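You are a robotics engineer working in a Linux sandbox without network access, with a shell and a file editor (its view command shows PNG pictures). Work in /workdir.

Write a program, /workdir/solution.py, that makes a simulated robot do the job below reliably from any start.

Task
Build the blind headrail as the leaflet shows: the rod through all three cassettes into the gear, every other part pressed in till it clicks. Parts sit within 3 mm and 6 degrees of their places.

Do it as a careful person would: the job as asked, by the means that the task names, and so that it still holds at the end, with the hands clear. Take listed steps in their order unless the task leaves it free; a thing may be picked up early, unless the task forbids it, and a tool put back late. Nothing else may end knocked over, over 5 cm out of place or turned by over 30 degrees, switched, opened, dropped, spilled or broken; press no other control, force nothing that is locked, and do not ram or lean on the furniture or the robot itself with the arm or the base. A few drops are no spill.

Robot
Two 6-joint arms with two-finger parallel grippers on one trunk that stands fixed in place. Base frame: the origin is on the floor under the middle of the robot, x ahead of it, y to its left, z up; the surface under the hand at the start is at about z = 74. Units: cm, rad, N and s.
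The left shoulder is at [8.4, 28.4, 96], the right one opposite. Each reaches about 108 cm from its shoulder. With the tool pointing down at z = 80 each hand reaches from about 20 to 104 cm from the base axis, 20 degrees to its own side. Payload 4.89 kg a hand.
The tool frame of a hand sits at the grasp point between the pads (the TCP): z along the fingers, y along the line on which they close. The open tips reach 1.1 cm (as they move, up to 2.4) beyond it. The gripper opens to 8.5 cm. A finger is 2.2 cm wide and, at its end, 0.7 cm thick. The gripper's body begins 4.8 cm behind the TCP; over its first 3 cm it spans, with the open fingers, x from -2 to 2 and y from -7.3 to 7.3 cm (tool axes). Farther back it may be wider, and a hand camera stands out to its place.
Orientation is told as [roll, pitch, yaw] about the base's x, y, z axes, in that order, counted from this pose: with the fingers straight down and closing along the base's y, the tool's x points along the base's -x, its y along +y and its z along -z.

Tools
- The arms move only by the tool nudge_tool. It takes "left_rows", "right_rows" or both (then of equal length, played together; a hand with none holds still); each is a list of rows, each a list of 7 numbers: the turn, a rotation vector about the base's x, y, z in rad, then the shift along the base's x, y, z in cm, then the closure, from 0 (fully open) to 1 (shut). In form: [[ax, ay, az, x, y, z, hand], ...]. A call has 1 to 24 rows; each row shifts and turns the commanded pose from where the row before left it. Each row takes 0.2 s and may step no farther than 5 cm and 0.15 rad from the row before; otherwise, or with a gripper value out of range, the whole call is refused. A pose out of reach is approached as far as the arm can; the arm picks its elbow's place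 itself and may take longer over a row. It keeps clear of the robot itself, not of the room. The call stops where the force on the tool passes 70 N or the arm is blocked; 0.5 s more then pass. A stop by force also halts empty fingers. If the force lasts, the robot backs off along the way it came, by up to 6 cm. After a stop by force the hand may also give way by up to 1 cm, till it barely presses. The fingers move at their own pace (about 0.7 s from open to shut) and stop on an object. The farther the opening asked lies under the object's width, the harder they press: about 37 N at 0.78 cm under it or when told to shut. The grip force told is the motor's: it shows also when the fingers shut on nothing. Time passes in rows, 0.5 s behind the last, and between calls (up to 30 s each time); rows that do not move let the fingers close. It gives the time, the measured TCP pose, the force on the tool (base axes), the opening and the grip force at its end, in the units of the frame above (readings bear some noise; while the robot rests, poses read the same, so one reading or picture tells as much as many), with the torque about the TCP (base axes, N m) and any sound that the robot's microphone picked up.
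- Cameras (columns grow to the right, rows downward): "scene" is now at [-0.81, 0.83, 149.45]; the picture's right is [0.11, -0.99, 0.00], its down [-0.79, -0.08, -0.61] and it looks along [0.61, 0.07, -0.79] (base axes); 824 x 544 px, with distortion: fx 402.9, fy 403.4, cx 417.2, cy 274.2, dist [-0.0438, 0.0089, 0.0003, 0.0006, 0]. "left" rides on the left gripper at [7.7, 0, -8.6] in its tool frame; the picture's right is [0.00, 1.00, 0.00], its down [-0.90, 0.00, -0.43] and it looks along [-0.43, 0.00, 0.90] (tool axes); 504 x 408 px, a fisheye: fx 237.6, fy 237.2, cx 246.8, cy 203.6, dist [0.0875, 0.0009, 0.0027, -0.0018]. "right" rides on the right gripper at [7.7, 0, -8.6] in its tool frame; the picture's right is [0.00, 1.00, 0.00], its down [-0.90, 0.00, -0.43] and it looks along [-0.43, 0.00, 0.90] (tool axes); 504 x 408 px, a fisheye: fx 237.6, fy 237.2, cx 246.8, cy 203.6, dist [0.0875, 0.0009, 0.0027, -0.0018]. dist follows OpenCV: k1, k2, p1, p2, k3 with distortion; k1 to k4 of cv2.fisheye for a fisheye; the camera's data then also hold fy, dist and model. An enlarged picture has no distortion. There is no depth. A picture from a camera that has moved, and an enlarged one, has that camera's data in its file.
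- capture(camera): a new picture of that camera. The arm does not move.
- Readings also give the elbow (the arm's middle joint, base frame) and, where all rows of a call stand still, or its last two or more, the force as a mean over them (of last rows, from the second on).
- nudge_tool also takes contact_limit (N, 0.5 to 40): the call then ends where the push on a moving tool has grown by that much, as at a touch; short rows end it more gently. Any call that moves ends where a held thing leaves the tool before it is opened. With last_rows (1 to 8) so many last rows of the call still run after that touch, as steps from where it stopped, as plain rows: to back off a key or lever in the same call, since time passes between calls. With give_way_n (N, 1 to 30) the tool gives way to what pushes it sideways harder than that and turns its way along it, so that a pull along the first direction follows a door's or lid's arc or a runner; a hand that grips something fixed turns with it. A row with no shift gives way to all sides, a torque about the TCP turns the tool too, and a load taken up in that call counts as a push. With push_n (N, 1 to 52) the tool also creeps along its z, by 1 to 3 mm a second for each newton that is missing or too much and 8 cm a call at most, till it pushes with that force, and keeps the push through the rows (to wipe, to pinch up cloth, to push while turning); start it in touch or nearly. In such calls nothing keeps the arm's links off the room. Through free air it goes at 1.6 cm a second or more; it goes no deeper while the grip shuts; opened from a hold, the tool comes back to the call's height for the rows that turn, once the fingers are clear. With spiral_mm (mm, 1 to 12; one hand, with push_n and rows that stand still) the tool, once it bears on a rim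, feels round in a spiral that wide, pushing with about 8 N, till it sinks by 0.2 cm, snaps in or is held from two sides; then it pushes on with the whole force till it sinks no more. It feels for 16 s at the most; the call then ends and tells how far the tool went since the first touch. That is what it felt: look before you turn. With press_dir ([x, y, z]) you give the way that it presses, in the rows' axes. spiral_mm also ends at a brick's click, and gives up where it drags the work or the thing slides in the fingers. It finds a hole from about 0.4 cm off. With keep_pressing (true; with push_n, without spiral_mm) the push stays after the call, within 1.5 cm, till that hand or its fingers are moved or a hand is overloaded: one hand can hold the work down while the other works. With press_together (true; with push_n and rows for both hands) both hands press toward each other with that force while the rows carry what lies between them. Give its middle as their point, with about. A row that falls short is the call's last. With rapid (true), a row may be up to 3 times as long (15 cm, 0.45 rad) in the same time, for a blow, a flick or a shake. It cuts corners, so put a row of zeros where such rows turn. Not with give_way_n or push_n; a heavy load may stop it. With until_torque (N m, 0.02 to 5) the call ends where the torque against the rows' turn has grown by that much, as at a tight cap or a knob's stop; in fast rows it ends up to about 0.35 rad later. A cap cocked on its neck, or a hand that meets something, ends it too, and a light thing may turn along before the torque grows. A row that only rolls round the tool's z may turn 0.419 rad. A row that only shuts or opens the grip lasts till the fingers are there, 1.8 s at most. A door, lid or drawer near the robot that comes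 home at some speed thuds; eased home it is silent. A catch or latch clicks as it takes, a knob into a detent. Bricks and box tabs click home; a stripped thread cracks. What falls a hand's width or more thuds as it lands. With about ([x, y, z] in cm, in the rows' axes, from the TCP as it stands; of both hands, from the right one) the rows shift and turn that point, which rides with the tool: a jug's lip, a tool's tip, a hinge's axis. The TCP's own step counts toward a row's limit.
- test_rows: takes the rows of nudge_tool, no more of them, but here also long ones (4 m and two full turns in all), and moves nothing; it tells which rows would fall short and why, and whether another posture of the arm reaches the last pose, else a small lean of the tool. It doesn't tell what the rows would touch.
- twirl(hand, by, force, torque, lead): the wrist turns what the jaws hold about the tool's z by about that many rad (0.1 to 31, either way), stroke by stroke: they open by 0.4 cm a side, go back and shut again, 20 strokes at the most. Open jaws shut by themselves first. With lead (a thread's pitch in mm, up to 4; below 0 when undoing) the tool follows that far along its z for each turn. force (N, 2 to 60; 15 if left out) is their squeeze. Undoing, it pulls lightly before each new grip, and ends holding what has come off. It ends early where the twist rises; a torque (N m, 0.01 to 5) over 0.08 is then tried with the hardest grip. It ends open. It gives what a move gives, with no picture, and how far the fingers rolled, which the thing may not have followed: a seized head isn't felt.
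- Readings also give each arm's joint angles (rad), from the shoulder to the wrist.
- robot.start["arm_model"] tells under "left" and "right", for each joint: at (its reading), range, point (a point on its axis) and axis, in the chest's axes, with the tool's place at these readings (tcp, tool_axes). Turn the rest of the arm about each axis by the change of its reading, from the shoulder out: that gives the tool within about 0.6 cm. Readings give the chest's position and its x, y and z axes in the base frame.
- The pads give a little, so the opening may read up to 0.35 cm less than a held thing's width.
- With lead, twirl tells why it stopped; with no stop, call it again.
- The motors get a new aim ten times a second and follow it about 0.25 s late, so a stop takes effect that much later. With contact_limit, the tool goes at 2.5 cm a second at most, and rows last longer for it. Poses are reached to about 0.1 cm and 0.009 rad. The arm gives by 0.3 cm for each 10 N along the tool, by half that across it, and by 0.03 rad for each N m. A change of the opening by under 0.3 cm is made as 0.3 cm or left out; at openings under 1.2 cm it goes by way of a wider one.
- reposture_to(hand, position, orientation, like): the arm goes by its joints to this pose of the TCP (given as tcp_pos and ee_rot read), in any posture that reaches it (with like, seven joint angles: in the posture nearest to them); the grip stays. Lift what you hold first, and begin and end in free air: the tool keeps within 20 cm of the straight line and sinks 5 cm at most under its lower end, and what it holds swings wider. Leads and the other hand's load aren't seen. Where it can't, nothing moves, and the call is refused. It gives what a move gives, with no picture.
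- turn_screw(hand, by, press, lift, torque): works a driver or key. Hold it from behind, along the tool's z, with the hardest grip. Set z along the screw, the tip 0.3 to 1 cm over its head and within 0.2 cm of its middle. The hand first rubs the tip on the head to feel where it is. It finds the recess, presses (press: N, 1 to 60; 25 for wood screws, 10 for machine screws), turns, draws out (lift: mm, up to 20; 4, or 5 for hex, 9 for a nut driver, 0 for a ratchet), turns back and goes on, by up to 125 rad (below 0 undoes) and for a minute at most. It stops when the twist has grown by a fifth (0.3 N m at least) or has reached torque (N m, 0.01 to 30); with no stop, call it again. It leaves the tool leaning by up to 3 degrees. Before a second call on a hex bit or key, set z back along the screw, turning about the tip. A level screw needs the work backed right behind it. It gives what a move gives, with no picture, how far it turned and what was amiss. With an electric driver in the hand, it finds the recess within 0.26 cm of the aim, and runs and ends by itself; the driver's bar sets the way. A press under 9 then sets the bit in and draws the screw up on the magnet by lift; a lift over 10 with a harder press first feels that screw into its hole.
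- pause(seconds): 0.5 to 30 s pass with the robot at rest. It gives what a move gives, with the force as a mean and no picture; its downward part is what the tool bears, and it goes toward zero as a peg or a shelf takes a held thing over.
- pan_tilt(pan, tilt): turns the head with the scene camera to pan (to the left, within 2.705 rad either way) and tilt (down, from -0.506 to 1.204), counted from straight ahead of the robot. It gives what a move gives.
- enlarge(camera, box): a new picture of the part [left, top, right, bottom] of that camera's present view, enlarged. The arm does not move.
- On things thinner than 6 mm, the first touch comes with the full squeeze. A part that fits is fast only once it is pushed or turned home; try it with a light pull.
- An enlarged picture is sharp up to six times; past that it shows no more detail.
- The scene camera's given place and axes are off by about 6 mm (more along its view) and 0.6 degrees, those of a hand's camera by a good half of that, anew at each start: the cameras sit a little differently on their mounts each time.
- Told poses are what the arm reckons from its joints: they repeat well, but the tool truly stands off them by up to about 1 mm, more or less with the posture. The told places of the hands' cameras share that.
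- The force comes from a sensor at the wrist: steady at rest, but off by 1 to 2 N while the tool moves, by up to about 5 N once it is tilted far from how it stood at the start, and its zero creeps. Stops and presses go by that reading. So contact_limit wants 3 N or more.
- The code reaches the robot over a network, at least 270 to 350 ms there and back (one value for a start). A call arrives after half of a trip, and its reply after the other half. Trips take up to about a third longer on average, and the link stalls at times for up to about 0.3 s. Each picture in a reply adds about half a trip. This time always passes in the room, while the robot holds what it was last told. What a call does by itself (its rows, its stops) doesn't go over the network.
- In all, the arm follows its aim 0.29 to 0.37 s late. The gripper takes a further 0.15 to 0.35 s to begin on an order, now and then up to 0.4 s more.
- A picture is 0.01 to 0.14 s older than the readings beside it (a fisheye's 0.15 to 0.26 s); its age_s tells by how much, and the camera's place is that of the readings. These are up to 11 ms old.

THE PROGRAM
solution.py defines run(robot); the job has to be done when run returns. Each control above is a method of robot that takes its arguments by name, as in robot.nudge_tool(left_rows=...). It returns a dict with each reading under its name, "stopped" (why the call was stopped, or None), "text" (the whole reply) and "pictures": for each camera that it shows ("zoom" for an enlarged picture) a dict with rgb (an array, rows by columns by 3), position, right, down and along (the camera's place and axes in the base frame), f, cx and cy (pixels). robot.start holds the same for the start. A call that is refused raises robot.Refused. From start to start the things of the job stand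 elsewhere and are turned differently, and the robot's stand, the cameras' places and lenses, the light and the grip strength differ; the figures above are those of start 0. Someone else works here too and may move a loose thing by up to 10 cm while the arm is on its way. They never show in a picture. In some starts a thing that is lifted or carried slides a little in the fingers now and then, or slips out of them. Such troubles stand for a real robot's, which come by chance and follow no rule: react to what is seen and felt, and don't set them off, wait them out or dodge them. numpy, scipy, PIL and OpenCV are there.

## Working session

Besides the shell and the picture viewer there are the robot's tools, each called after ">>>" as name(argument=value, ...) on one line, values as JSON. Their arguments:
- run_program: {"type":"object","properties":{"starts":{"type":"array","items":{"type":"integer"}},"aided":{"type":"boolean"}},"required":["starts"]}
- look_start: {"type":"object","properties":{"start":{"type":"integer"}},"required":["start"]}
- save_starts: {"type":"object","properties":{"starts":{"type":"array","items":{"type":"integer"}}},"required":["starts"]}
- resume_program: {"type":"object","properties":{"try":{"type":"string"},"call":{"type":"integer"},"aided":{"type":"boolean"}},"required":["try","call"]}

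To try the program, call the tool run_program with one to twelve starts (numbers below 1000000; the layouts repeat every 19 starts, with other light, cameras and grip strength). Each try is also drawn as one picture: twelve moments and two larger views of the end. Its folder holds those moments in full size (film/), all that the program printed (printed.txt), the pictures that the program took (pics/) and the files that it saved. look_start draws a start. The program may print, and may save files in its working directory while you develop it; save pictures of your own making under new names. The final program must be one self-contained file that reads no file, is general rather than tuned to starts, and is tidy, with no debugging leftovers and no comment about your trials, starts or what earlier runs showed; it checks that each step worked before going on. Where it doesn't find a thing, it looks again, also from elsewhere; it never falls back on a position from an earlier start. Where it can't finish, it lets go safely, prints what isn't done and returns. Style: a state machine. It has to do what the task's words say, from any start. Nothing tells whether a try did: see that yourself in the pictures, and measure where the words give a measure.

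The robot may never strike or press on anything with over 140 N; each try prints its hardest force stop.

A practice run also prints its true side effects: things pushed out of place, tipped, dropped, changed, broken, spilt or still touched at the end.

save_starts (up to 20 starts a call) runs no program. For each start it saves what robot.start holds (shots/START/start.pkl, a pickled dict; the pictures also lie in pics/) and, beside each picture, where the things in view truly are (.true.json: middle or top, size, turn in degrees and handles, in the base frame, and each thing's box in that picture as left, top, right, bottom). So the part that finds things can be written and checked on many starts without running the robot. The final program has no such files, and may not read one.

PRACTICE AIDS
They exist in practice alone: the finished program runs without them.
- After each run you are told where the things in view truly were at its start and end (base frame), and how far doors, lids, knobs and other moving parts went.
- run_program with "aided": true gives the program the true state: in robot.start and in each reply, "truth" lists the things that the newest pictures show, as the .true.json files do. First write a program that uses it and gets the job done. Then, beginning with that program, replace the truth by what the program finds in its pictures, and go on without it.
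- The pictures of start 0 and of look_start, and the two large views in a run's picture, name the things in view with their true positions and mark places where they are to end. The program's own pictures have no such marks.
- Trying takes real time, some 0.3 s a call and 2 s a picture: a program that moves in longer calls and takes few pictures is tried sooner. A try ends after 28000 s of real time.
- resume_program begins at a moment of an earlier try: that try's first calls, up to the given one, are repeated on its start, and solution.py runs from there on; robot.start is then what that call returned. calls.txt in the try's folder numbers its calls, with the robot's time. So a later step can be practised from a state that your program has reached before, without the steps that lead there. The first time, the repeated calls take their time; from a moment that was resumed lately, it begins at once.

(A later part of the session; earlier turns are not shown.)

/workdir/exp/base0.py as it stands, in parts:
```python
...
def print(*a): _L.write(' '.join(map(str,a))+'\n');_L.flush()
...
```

>>> run_program(starts=[300,301,302,303,304,305])

```text
start 300: the program ran to its end; ended at 1235 s after 670 calls; force stops 0; side effects: none; picture: runs/033_start300/film.png
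truly, at the start (base frame, cm): drive rod middle [40.8, 10.0, 76.3], turned -90.0 degrees; winder gear middle [38.1, 33.5, 76.5], turned 19.0 degrees; cord cassette middle [68.9, -4.3, 75.9], turned -54.0 degrees; cord cassette middle [64.8, -17.0, 76.3], turned 145.0 degrees; cord cassette middle [44.0, -21.0, 76.3], turned -1.0 degrees; end plug middle [54.1, -12.2, 75.8], turned -98.0 degrees; mounting clip middle [33.7, 23.3, 75.2], turned 16.0 degrees; mounting clip middle [68.1, 38.7, 75.2], turned 65.0 degrees; headrail channel middle [51.3, 13.0, 76.6], turned -90.0 degrees; headrail work board middle [50.3, 7.0, 75.0], turned -90.0 degrees
truly, at the end (base frame, cm): drive rod middle [51.5, 14.0, 76.8], turned -90.0 degrees; winder gear middle [51.4, 30.8, 77.5], turned -90.0 degrees; cord cassette middle [51.4, 24.2, 77.3], turned -90.0 degrees; cord cassette middle [51.5, 13.0, 77.3], turned -90.0 degrees; cord cassette middle [51.6, 1.8, 77.3], turned 90.0 degrees; end plug middle [51.6, -3.9, 77.5], turned 91.0 degrees; mounting clip middle [51.4, 18.6, 77.5], turned -89.0 degrees; mounting clip middle [51.5, 7.4, 77.5], turned 90.0 degrees
SET_DOWN: the right hand was stopped on its way: stopped in row 7 (right hand): the held thing left the tool; the commanded pose is now the measured one
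The headrail is built.

start 301: the program ran to its end; ended at 1288 s after 724 calls; force stops 0; side effects: none; picture: runs/033_start301/film.png
truly, at the start (base frame, cm): drive rod middle [45.8, 0.0, 76.3], turned -90.0 degrees; winder gear middle [56.2, 41.5, 76.1], turned 70.0 degrees; cord cassette middle [68.3, -5.6, 76.3], turned 125.0 degrees; cord cassette middle [73.1, -37.1, 75.9], turned 98.0 degrees; cord cassette middle [55.0, -44.6, 76.3], turned 106.0 degrees; end plug middle [59.9, -23.7, 75.8], turned -42.0 degrees; mounting clip middle [49.2, 36.0, 75.7], turned 36.0 degrees; mounting clip middle [50.1, 13.1, 75.7], turned -47.0 degrees; headrail channel middle [56.3, 3.0, 76.6], turned -90.0 degrees; headrail work board middle [55.3, -3.0, 75.0], turned -90.0 degrees
truly, at the end (base frame, cm): drive rod middle [56.2, 4.1, 76.8], turned -90.0 degrees; winder gear middle [56.2, 20.8, 77.5], turned -90.0 degrees; cord cassette middle [56.2, 14.2, 77.3], turned -90.0 degrees; cord cassette middle [56.2, 3.0, 77.3], turned -90.0 degrees; cord cassette middle [56.2, -8.2, 77.3], turned -90.0 degrees; end plug middle [56.2, -13.9, 77.4], turned 90.0 degrees; mounting clip middle [56.2, -2.6, 77.5], turned 90.0 degrees; mounting clip middle [56.2, 8.6, 77.5], turned 90.0 degrees
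INSERT: the right hand was stopped on its way: stopped in row 7 (right hand): the held thing left the tool; the commanded pose is now the measured one
PICK: the right hand was stopped: stopped in row 5 (right hand): the held thing left the tool; the commanded pose is now the measured one
PICK_ROD: the right hand was stopped: stopped in row 5 (right hand): the held thing left the tool; the commanded pose is now the measured one
The headrail is built.

start 302: the program ran to its end; ended at 1329 s after 723 calls; force stops 0; side effects: none; picture: runs/033_start302/film.png
truly, at the start (base frame, cm): drive rod middle [55.8, -5.0, 76.3], turned -90.0 degrees; winder gear middle [72.1, 5.7, 76.5], turned 130.0 degrees; cord cassette middle [71.3, -24.2, 76.3], turned -99.0 degrees; cord cassette middle [58.6, -49.4, 76.3], turned 55.0 degrees; cord cassette middle [53.6, -29.6, 76.3], turned -77.0 degrees; end plug middle [72.1, -18.6, 75.8], turned -71.0 degrees; mounting clip middle [82.7, 26.0, 75.2], turned -102.0 degrees; mounting clip middle [60.0, 2.3, 75.7], turned -49.0 degrees; headrail channel middle [66.3, -2.0, 76.6], turned -90.0 degrees; headrail work board middle [65.3, -8.0, 75.0], turned -90.0 degrees
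truly, at the end (base frame, cm): drive rod middle [66.0, -0.7, 76.8], turned -91.0 degrees; winder gear middle [66.2, 15.9, 77.5], turned -91.0 degrees; cord cassette middle [66.1, 9.4, 77.3], turned -91.0 degrees; cord cassette middle [65.6, -13.0, 77.3], turned 89.0 degrees; cord cassette middle [65.9, -1.8, 77.3], turned -91.0 degrees; end plug middle [65.5, -18.8, 77.4], turned -91.0 degrees; mounting clip middle [65.8, -7.4, 77.5], turned -91.0 degrees; mounting clip middle [66.0, 3.8, 77.5], turned 88.0 degrees
The headrail is built.

start 303: the program ran to its end; ended at 1243 s after 661 calls; force stops 0; side effects: none; picture: runs/033_start303/film.png
truly, at the start (base frame, cm): drive rod middle [50.8, 0.0, 76.3], turned -90.0 degrees; winder gear middle [58.4, 37.1, 76.5], turned 58.0 degrees; cord cassette middle [74.5, -15.4, 76.3], turned -31.0 degrees; cord cassette middle [41.8, -23.4, 75.4], turned -83.0 degrees; cord cassette middle [58.4, -28.6, 76.3], turned 69.0 degrees; end plug middle [66.3, -43.7, 75.8], turned -42.0 degrees; mounting clip middle [59.4, 29.5, 75.7], turned 160.0 degrees; mounting clip middle [81.2, 9.7, 74.8], turned 132.0 degrees; headrail channel middle [61.3, 3.0, 76.6], turned -90.0 degrees; headrail work board middle [60.3, -3.0, 75.0], turned -90.0 degrees
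truly, at the end (base frame, cm): drive rod middle [61.6, 4.2, 76.8], turned -90.0 degrees; winder gear middle [61.5, 20.9, 77.5], turned -89.0 degrees; cord cassette middle [61.6, 14.4, 77.3], turned -90.0 degrees; cord cassette middle [61.7, -8.0, 77.3], turned 90.0 degrees; cord cassette middle [61.6, 3.2, 77.3], turned 90.0 degrees; end plug middle [61.7, -13.8, 77.4], turned 90.0 degrees; mounting clip middle [61.6, -2.4, 77.5], turned 90.0 degrees; mounting clip middle [61.6, 8.8, 77.5], turned -90.0 degrees
PICK_ROD: the right hand was stopped on its way: stopped in row 10 (right hand): the held thing left the tool; the commanded pose is now the measured one
The headrail is built.

start 304: the program ran to its end; ended at 1219 s after 655 calls; force stops 0; side effects: none; picture: runs/033_start304/film.png
truly, at the start (base frame, cm): drive rod middle [45.8, 5.0, 76.3], turned -90.0 degrees; winder gear middle [40.3, 6.1, 76.5], turned 43.0 degrees; cord cassette middle [63.6, 4.3, 76.3], turned 26.0 degrees; cord cassette middle [52.6, -17.0, 76.3], turned -93.0 degrees; cord cassette middle [74.8, -15.3, 75.4], turned 16.0 degrees; end plug middle [61.2, -42.1, 75.5], turned -90.0 degrees; mounting clip middle [51.4, 45.6, 75.2], turned -18.0 degrees; mounting clip middle [75.7, 29.3, 74.8], turned -79.0 degrees; headrail work board middle [55.3, 2.0, 75.0], turned -90.0 degrees; headrail channel middle [56.3, 8.0, 76.6], turned -90.0 degrees; headrail leaflet middle [90.4, 2.6, 87.3], turned -92.0 degrees
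truly, at the end (base frame, cm): drive rod middle [56.5, 9.2, 76.8], turned -91.0 degrees; winder gear middle [56.7, 26.0, 77.5], turned -91.0 degrees; cord cassette middle [56.6, 19.5, 77.3], turned -90.0 degrees; cord cassette middle [56.5, 8.3, 77.3], turned 89.0 degrees; cord cassette middle [56.3, -2.9, 77.3], turned -90.0 degrees; end plug middle [56.3, -8.6, 77.4], turned 89.0 degrees; mounting clip middle [56.4, 2.7, 77.5], turned -90.0 degrees; mounting clip middle [56.5, 13.9, 77.5], turned 89.0 degrees
PICK: the right hand doesn't hold what it should
INSERT: the right hand was stopped on its way: stopped in row 21 (right hand): the held thing left the tool; the commanded pose is now the measured one
The headrail is built.

start 305: the program ran to its end; ended at 1109 s after 613 calls; force stops 0; side effects: none; picture: runs/033_start305/film.png
truly, at the start (base frame, cm): drive rod middle [45.8, 5.0, 76.3], turned -90.0 degrees; winder gear middle [50.3, 41.7, 76.5], turned 94.0 degrees; cord cassette middle [43.3, -33.8, 76.3], turned -97.0 degrees; cord cassette middle [56.8, -27.4, 76.3], turned 68.0 degrees; cord cassette middle [67.8, -4.0, 76.3], turned 11.0 degrees; end plug middle [83.7, -27.4, 74.9], turned 13.0 degrees; mounting clip middle [69.9, 5.6, 75.2], turned -87.0 degrees; mounting clip middle [42.6, 23.3, 75.7], turned 14.0 degrees; headrail channel middle [56.3, 8.0, 76.6], turned -90.0 degrees; headrail work board middle [55.3, 2.0, 75.0], turned -90.0 degrees; headrail leaflet middle [92.9, -1.0, 87.3], turned -91.0 degrees
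truly, at the end (base frame, cm): drive rod middle [56.3, 9.1, 76.8], turned -90.0 degrees; winder gear middle [56.4, 25.9, 77.5], turned -90.0 degrees; cord cassette middle [56.3, -3.0, 77.3], turned -90.0 degrees; cord cassette middle [56.3, 8.2, 77.3], turned 90.0 degrees; cord cassette middle [56.4, 19.4, 77.3], turned -90.0 degrees; end plug middle [56.2, -8.7, 77.5], turned 90.0 degrees; mounting clip middle [56.3, 13.8, 77.5], turned 90.0 degrees; mounting clip middle [56.3, 2.6, 77.5], turned 90.0 degrees
The headrail is built.
```

View /workdir/runs/033_start301/film.png

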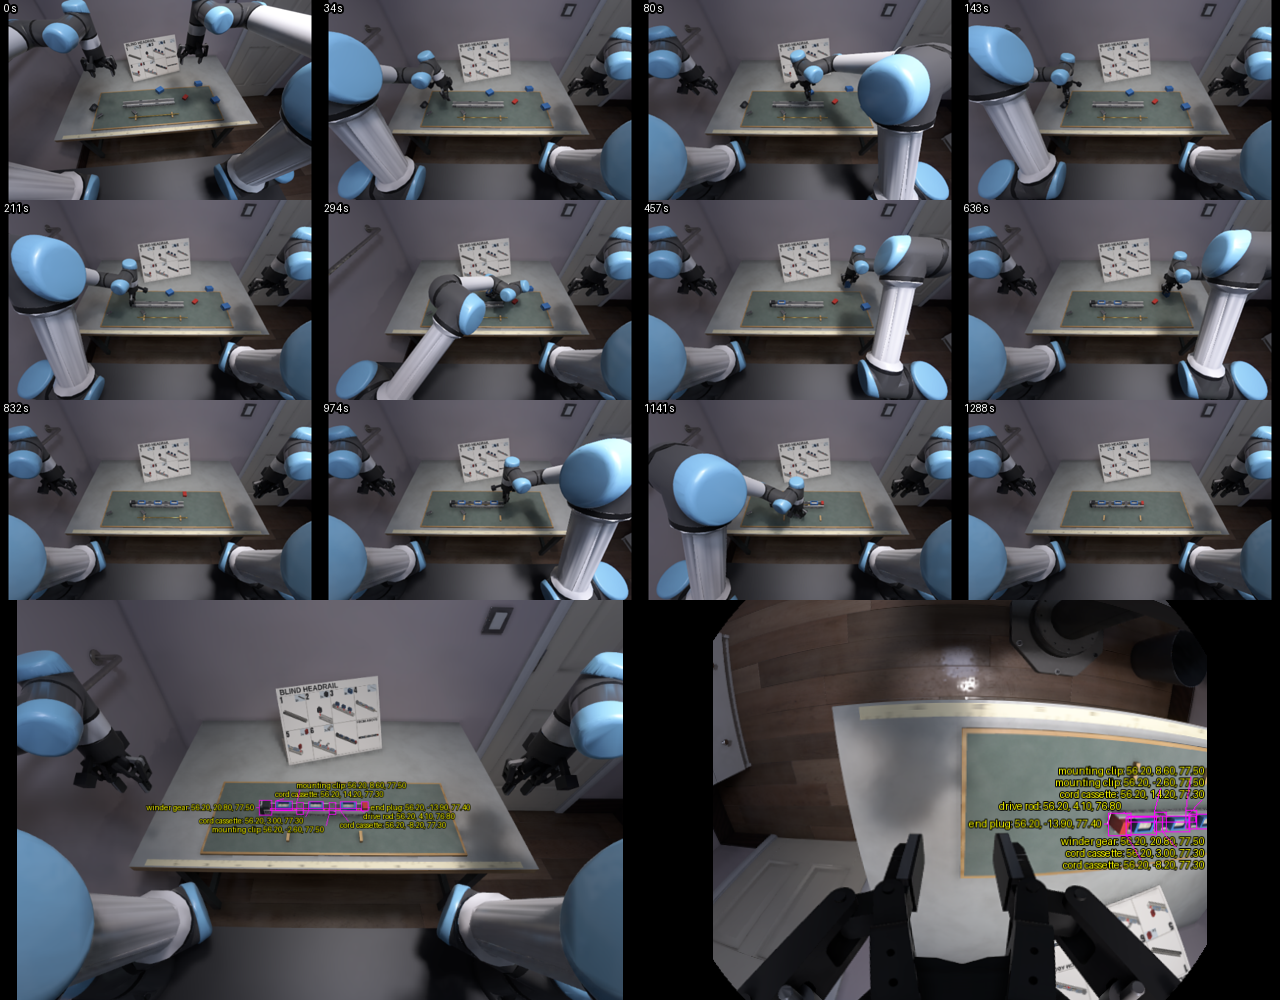

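```bash
cd /workdir && for s in 300 301 302 303 304 305; do echo "== $s"; ls runs/033_start$s | tr '\n' ' '; echo; grep -ci click runs/033_start$s/calls.txt; done; head -5 runs/033_start301/calls.txt | cut -c1-200; ls runs/033_start301/film | head -20
```

```text
== 300
calls.txt film film.png pics printed.txt solution.py 
0
== 301
calls.txt film film.png pics printed.txt solution.py 
0
== 302
calls.txt film film.png pics printed.txt solution.py 
0
== 303
calls.txt film film.png pics printed.txt solution.py 
0
== 304
calls.txt film film.png pics printed.txt solution.py 
0
== 305
calls.txt film film.png pics printed.txt solution.py 
0
1 0.2 s test_rows
2 3.0 s nudge_tool
3 3.3 s test_rows
4 6.2 s nudge_tool
5 7.6 s pan_tilt
00_0s.png
01_34s.png
02_80s.png
03_143s.png
04_211s.png
05_294s.png
06_457s.png
07_636s.png
08_832s.png
09_974s.png
10_1141s.png
11_1288s.png
```

>>> run_program(starts=[306,307,308,309,310,311])

```text
start 306: the program ran to its end; ended at 1149 s after 635 calls; force stops 0; side effects: none; picture: runs/034_start306/film.png
truly, at the start (base frame, cm): drive rod middle [50.8, 10.0, 76.3], turned -90.0 degrees; winder gear middle [51.8, 32.4, 76.5], turned 76.0 degrees; cord cassette middle [48.6, -15.6, 76.3], turned 87.0 degrees; cord cassette middle [77.3, 2.6, 76.1], turned -44.0 degrees; cord cassette middle [57.4, -24.1, 76.3], turned 91.0 degrees; end plug middle [45.0, -23.4, 75.8], turned -163.0 degrees; mounting clip middle [71.9, 15.2, 75.7], turned 174.0 degrees; mounting clip middle [52.9, 41.5, 75.7], turned -25.0 degrees; headrail channel middle [61.3, 13.0, 76.6], turned -90.0 degrees; headrail work board middle [60.3, 7.0, 75.0], turned -90.0 degrees
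truly, at the end (base frame, cm): drive rod middle [61.3, 14.2, 76.8], turned -90.0 degrees; winder gear middle [61.3, 30.9, 77.5], turned -90.0 degrees; cord cassette middle [61.3, 13.2, 77.3], turned 90.0 degrees; cord cassette middle [61.3, 24.4, 77.3], turned -90.0 degrees; cord cassette middle [61.3, 2.0, 77.3], turned 90.0 degrees; end plug middle [61.3, -3.8, 77.4], turned 90.0 degrees; mounting clip middle [61.3, 18.8, 77.5], turned -90.0 degrees; mounting clip middle [61.3, 7.6, 77.5], turned -90.0 degrees
SET_DOWN: the right hand was stopped on its way: stopped in row 13 (right hand): the held thing left the tool; the commanded pose is now the measured one
The headrail is built.

start 307: the program ran to its end; ended at 1206 s after 641 calls; force stops 0; side effects: none; picture: runs/034_start307/film.png
truly, at the start (base frame, cm): drive rod middle [50.8, 15.0, 76.3], turned -90.0 degrees; winder gear middle [70.1, 27.4, 76.5], turned -104.0 degrees; cord cassette middle [45.4, 8.3, 76.3], turned 68.0 degrees; cord cassette middle [66.2, 5.8, 76.3], turned -98.0 degrees; cord cassette middle [58.1, -16.4, 76.3], turned -79.0 degrees; end plug middle [74.2, -0.6, 75.8], turned 112.0 degrees; mounting clip middle [70.1, 12.4, 75.7], turned 47.0 degrees; mounting clip middle [53.6, 49.6, 75.7], turned -133.0 degrees; headrail channel middle [61.3, 18.0, 76.6], turned -90.0 degrees; headrail work board middle [60.3, 12.0, 75.0], turned -90.0 degrees
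truly, at the end (base frame, cm): drive rod middle [61.2, 19.5, 76.8], turned -91.0 degrees; winder gear middle [61.4, 36.2, 77.5], turned -91.0 degrees; cord cassette middle [61.2, 18.4, 77.3], turned -90.0 degrees; cord cassette middle [61.3, 29.6, 77.3], turned -90.0 degrees; cord cassette middle [61.1, 7.2, 77.3], turned -91.0 degrees; end plug middle [61.1, 1.4, 77.4], turned 90.0 degrees; mounting clip middle [61.3, 24.0, 77.5], turned -90.0 degrees; mounting clip middle [61.2, 12.8, 77.5], turned -90.0 degrees; headrail channel middle [61.2, 18.4, 76.6], turned -90.0 degrees
INSPECT: no plug shows where one was seen
The headrail is built.

start 308: the program ran to its end; ended at 1145 s after 596 calls; force stops 0; side effects: none; picture: runs/034_start308/film.png
truly, at the start (base frame, cm): drive rod middle [45.8, 10.0, 76.3], turned -90.0 degrees; winder gear middle [55.4, 39.9, 76.5], turned 94.0 degrees; cord cassette middle [70.8, 10.2, 76.3], turned 158.0 degrees; cord cassette middle [57.2, -11.1, 76.3], turned 43.0 degrees; cord cassette middle [68.7, 1.8, 76.3], turned -158.0 degrees; end plug middle [45.0, -17.1, 75.8], turned 62.0 degrees; mounting clip middle [43.9, 43.9, 75.7], turned 13.0 degrees; mounting clip middle [78.9, 38.4, 74.8], turned 83.0 degrees; headrail work board middle [55.3, 7.0, 75.0], turned -90.0 degrees; headrail channel middle [56.3, 13.0, 76.6], turned -90.0 degrees; headrail leaflet middle [93.1, 3.7, 87.3], turned -77.0 degrees
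truly, at the end (base frame, cm): drive rod middle [56.8, 13.9, 76.8], turned -89.0 degrees; winder gear middle [56.6, 30.6, 77.5], turned -89.0 degrees; cord cassette middle [56.7, 24.0, 77.3], turned 91.0 degrees; cord cassette middle [57.0, 1.7, 77.3], turned 91.0 degrees; cord cassette middle [56.8, 12.9, 77.3], turned 91.0 degrees; end plug middle [57.0, -4.1, 77.4], turned 91.0 degrees; mounting clip middle [56.8, 18.5, 77.5], turned -89.0 degrees; mounting clip middle [56.9, 7.3, 77.5], turned 90.0 degrees
The headrail is built.

start 309: the program ran to its end; ended at 1280 s after 672 calls; force stops 0; side effects: none; picture: runs/034_start309/film.png
truly, at the start (base frame, cm): drive rod middle [50.8, -5.0, 76.3], turned -90.0 degrees; winder gear middle [78.7, 6.8, 76.0], turned -163.0 degrees; cord cassette middle [69.0, -13.0, 76.3], turned 108.0 degrees; cord cassette middle [64.5, -29.2, 76.3], turned 44.0 degrees; cord cassette middle [77.7, -43.2, 76.0], turned 112.0 degrees; end plug middle [42.0, -24.4, 75.4], turned -180.0 degrees; mounting clip middle [69.3, 10.2, 75.7], turned 163.0 degrees; mounting clip middle [45.6, -2.9, 75.7], turned -63.0 degrees; headrail channel middle [61.3, -2.0, 76.6], turned -90.0 degrees; headrail work board middle [60.3, -8.0, 75.0], turned -90.0 degrees
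truly, at the end (base frame, cm): drive rod middle [61.5, -0.8, 76.8], turned -90.0 degrees; winder gear middle [61.4, 15.9, 77.5], turned -90.0 degrees; cord cassette middle [61.4, 9.4, 77.3], turned -90.0 degrees; cord cassette middle [61.5, -1.8, 77.3], turned 90.0 degrees; cord cassette middle [61.5, -13.0, 77.3], turned 90.0 degrees; end plug middle [61.5, -18.8, 77.4], turned 90.0 degrees; mounting clip middle [61.5, 3.8, 77.5], turned -90.0 degrees; mounting clip middle [61.5, -7.4, 77.5], turned -90.0 degrees
INSPECT: no cassette shows where one was seen
The headrail is built.

start 310: the program ran to its end; ended at 1283 s after 690 calls; force stops 0; side effects: none; picture: runs/034_start310/film.png
truly, at the start (base frame, cm): drive rod middle [50.8, -5.0, 76.3], turned -90.0 degrees; winder gear middle [67.6, 21.8, 76.5], turned 52.0 degrees; cord cassette middle [75.5, 3.4, 76.3], turned 14.0 degrees; cord cassette middle [67.9, -31.2, 76.3], turned -12.0 degrees; cord cassette middle [78.8, -33.2, 75.9], turned -24.0 degrees; end plug middle [58.7, -34.8, 75.8], turned -140.0 degrees; mounting clip middle [82.5, 10.1, 74.8], turned -65.0 degrees; mounting clip middle [42.9, 5.6, 75.2], turned -85.0 degrees; headrail channel middle [61.3, -2.0, 76.6], turned -90.0 degrees; headrail work board middle [60.3, -8.0, 75.0], turned -90.0 degrees
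truly, at the end (base frame, cm): drive rod middle [61.5, -0.8, 76.8], turned -90.0 degrees; winder gear middle [61.5, 15.9, 77.5], turned -90.0 degrees; cord cassette middle [61.5, 9.3, 77.3], turned 90.0 degrees; cord cassette middle [61.5, -1.9, 77.3], turned 90.0 degrees; cord cassette middle [61.4, -13.1, 77.3], turned -90.0 degrees; end plug middle [61.4, -18.7, 77.5], turned 90.0 degrees; mounting clip middle [61.4, -7.5, 77.5], turned -90.0 degrees; mounting clip middle [61.5, 3.7, 77.5], turned 90.0 degrees
PICK: the left hand was stopped on its way: stopped in row 7 (left hand): the held thing left the tool; the commanded pose is now the measured one
The headrail is built.

start 311: the program ran to its end; ended at 1559 s after 837 calls; force stops 0; side effects: none; picture: runs/034_start311/film.png
truly, at the start (base frame, cm): drive rod middle [50.8, 0.0, 76.3], turned -90.0 degrees; winder gear middle [77.1, 5.9, 76.3], turned -152.0 degrees; cord cassette middle [42.8, -10.3, 76.0], turned -124.0 degrees; cord cassette middle [72.6, -13.6, 76.3], turned -171.0 degrees; cord cassette middle [57.5, -31.6, 76.3], turned 21.0 degrees; end plug middle [41.0, -1.7, 74.9], turned 133.0 degrees; mounting clip middle [71.8, 35.7, 75.7], turned 59.0 degrees; mounting clip middle [56.8, 25.1, 75.7], turned -53.0 degrees; headrail channel middle [61.3, 3.0, 76.6], turned -90.0 degrees; headrail work board middle [60.3, -3.0, 75.0], turned -90.0 degrees
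truly, at the end (base frame, cm): drive rod middle [61.5, 4.3, 76.8], turned -91.0 degrees; winder gear middle [61.7, 21.0, 77.5], turned -90.0 degrees; cord cassette middle [61.5, 3.2, 77.3], turned 90.0 degrees; cord cassette middle [61.6, 14.4, 77.3], turned 90.0 degrees; cord cassette middle [61.5, -8.0, 77.3], turned -90.0 degrees; end plug middle [61.4, -13.8, 77.4], turned 90.0 degrees; mounting clip middle [61.5, -2.4, 77.5], turned 90.0 degrees; mounting clip middle [61.6, 8.8, 77.5], turned 90.0 degrees
INSERT: the right hand was stopped on its way: stopped in row 13 (right hand): the held thing left the tool; the commanded pose is now the measured one
INSERT: the left hand was stopped on its way: stopped in row 5 (left hand): the held thing left the tool; the commanded pose is now the measured one
SET_DOWN: the right hand was stopped on its way: stopped in row 4 (right hand): the held thing left the tool; the commanded pose is now the measured one
SET_DOWN: the right hand was stopped on its way: stopped in row 24 (right hand): the held thing left the tool; the commanded pose is now the measured one
PICK: the left hand was stopped: stopped in row 5 (left hand): the held thing left the tool; the commanded pose is now the measured one
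SET_DOWN: the right hand was stopped on its way: stopped in row 17 (right hand): the held thing left the tool; the commanded pose is now the measured one
The headrail is built.
```

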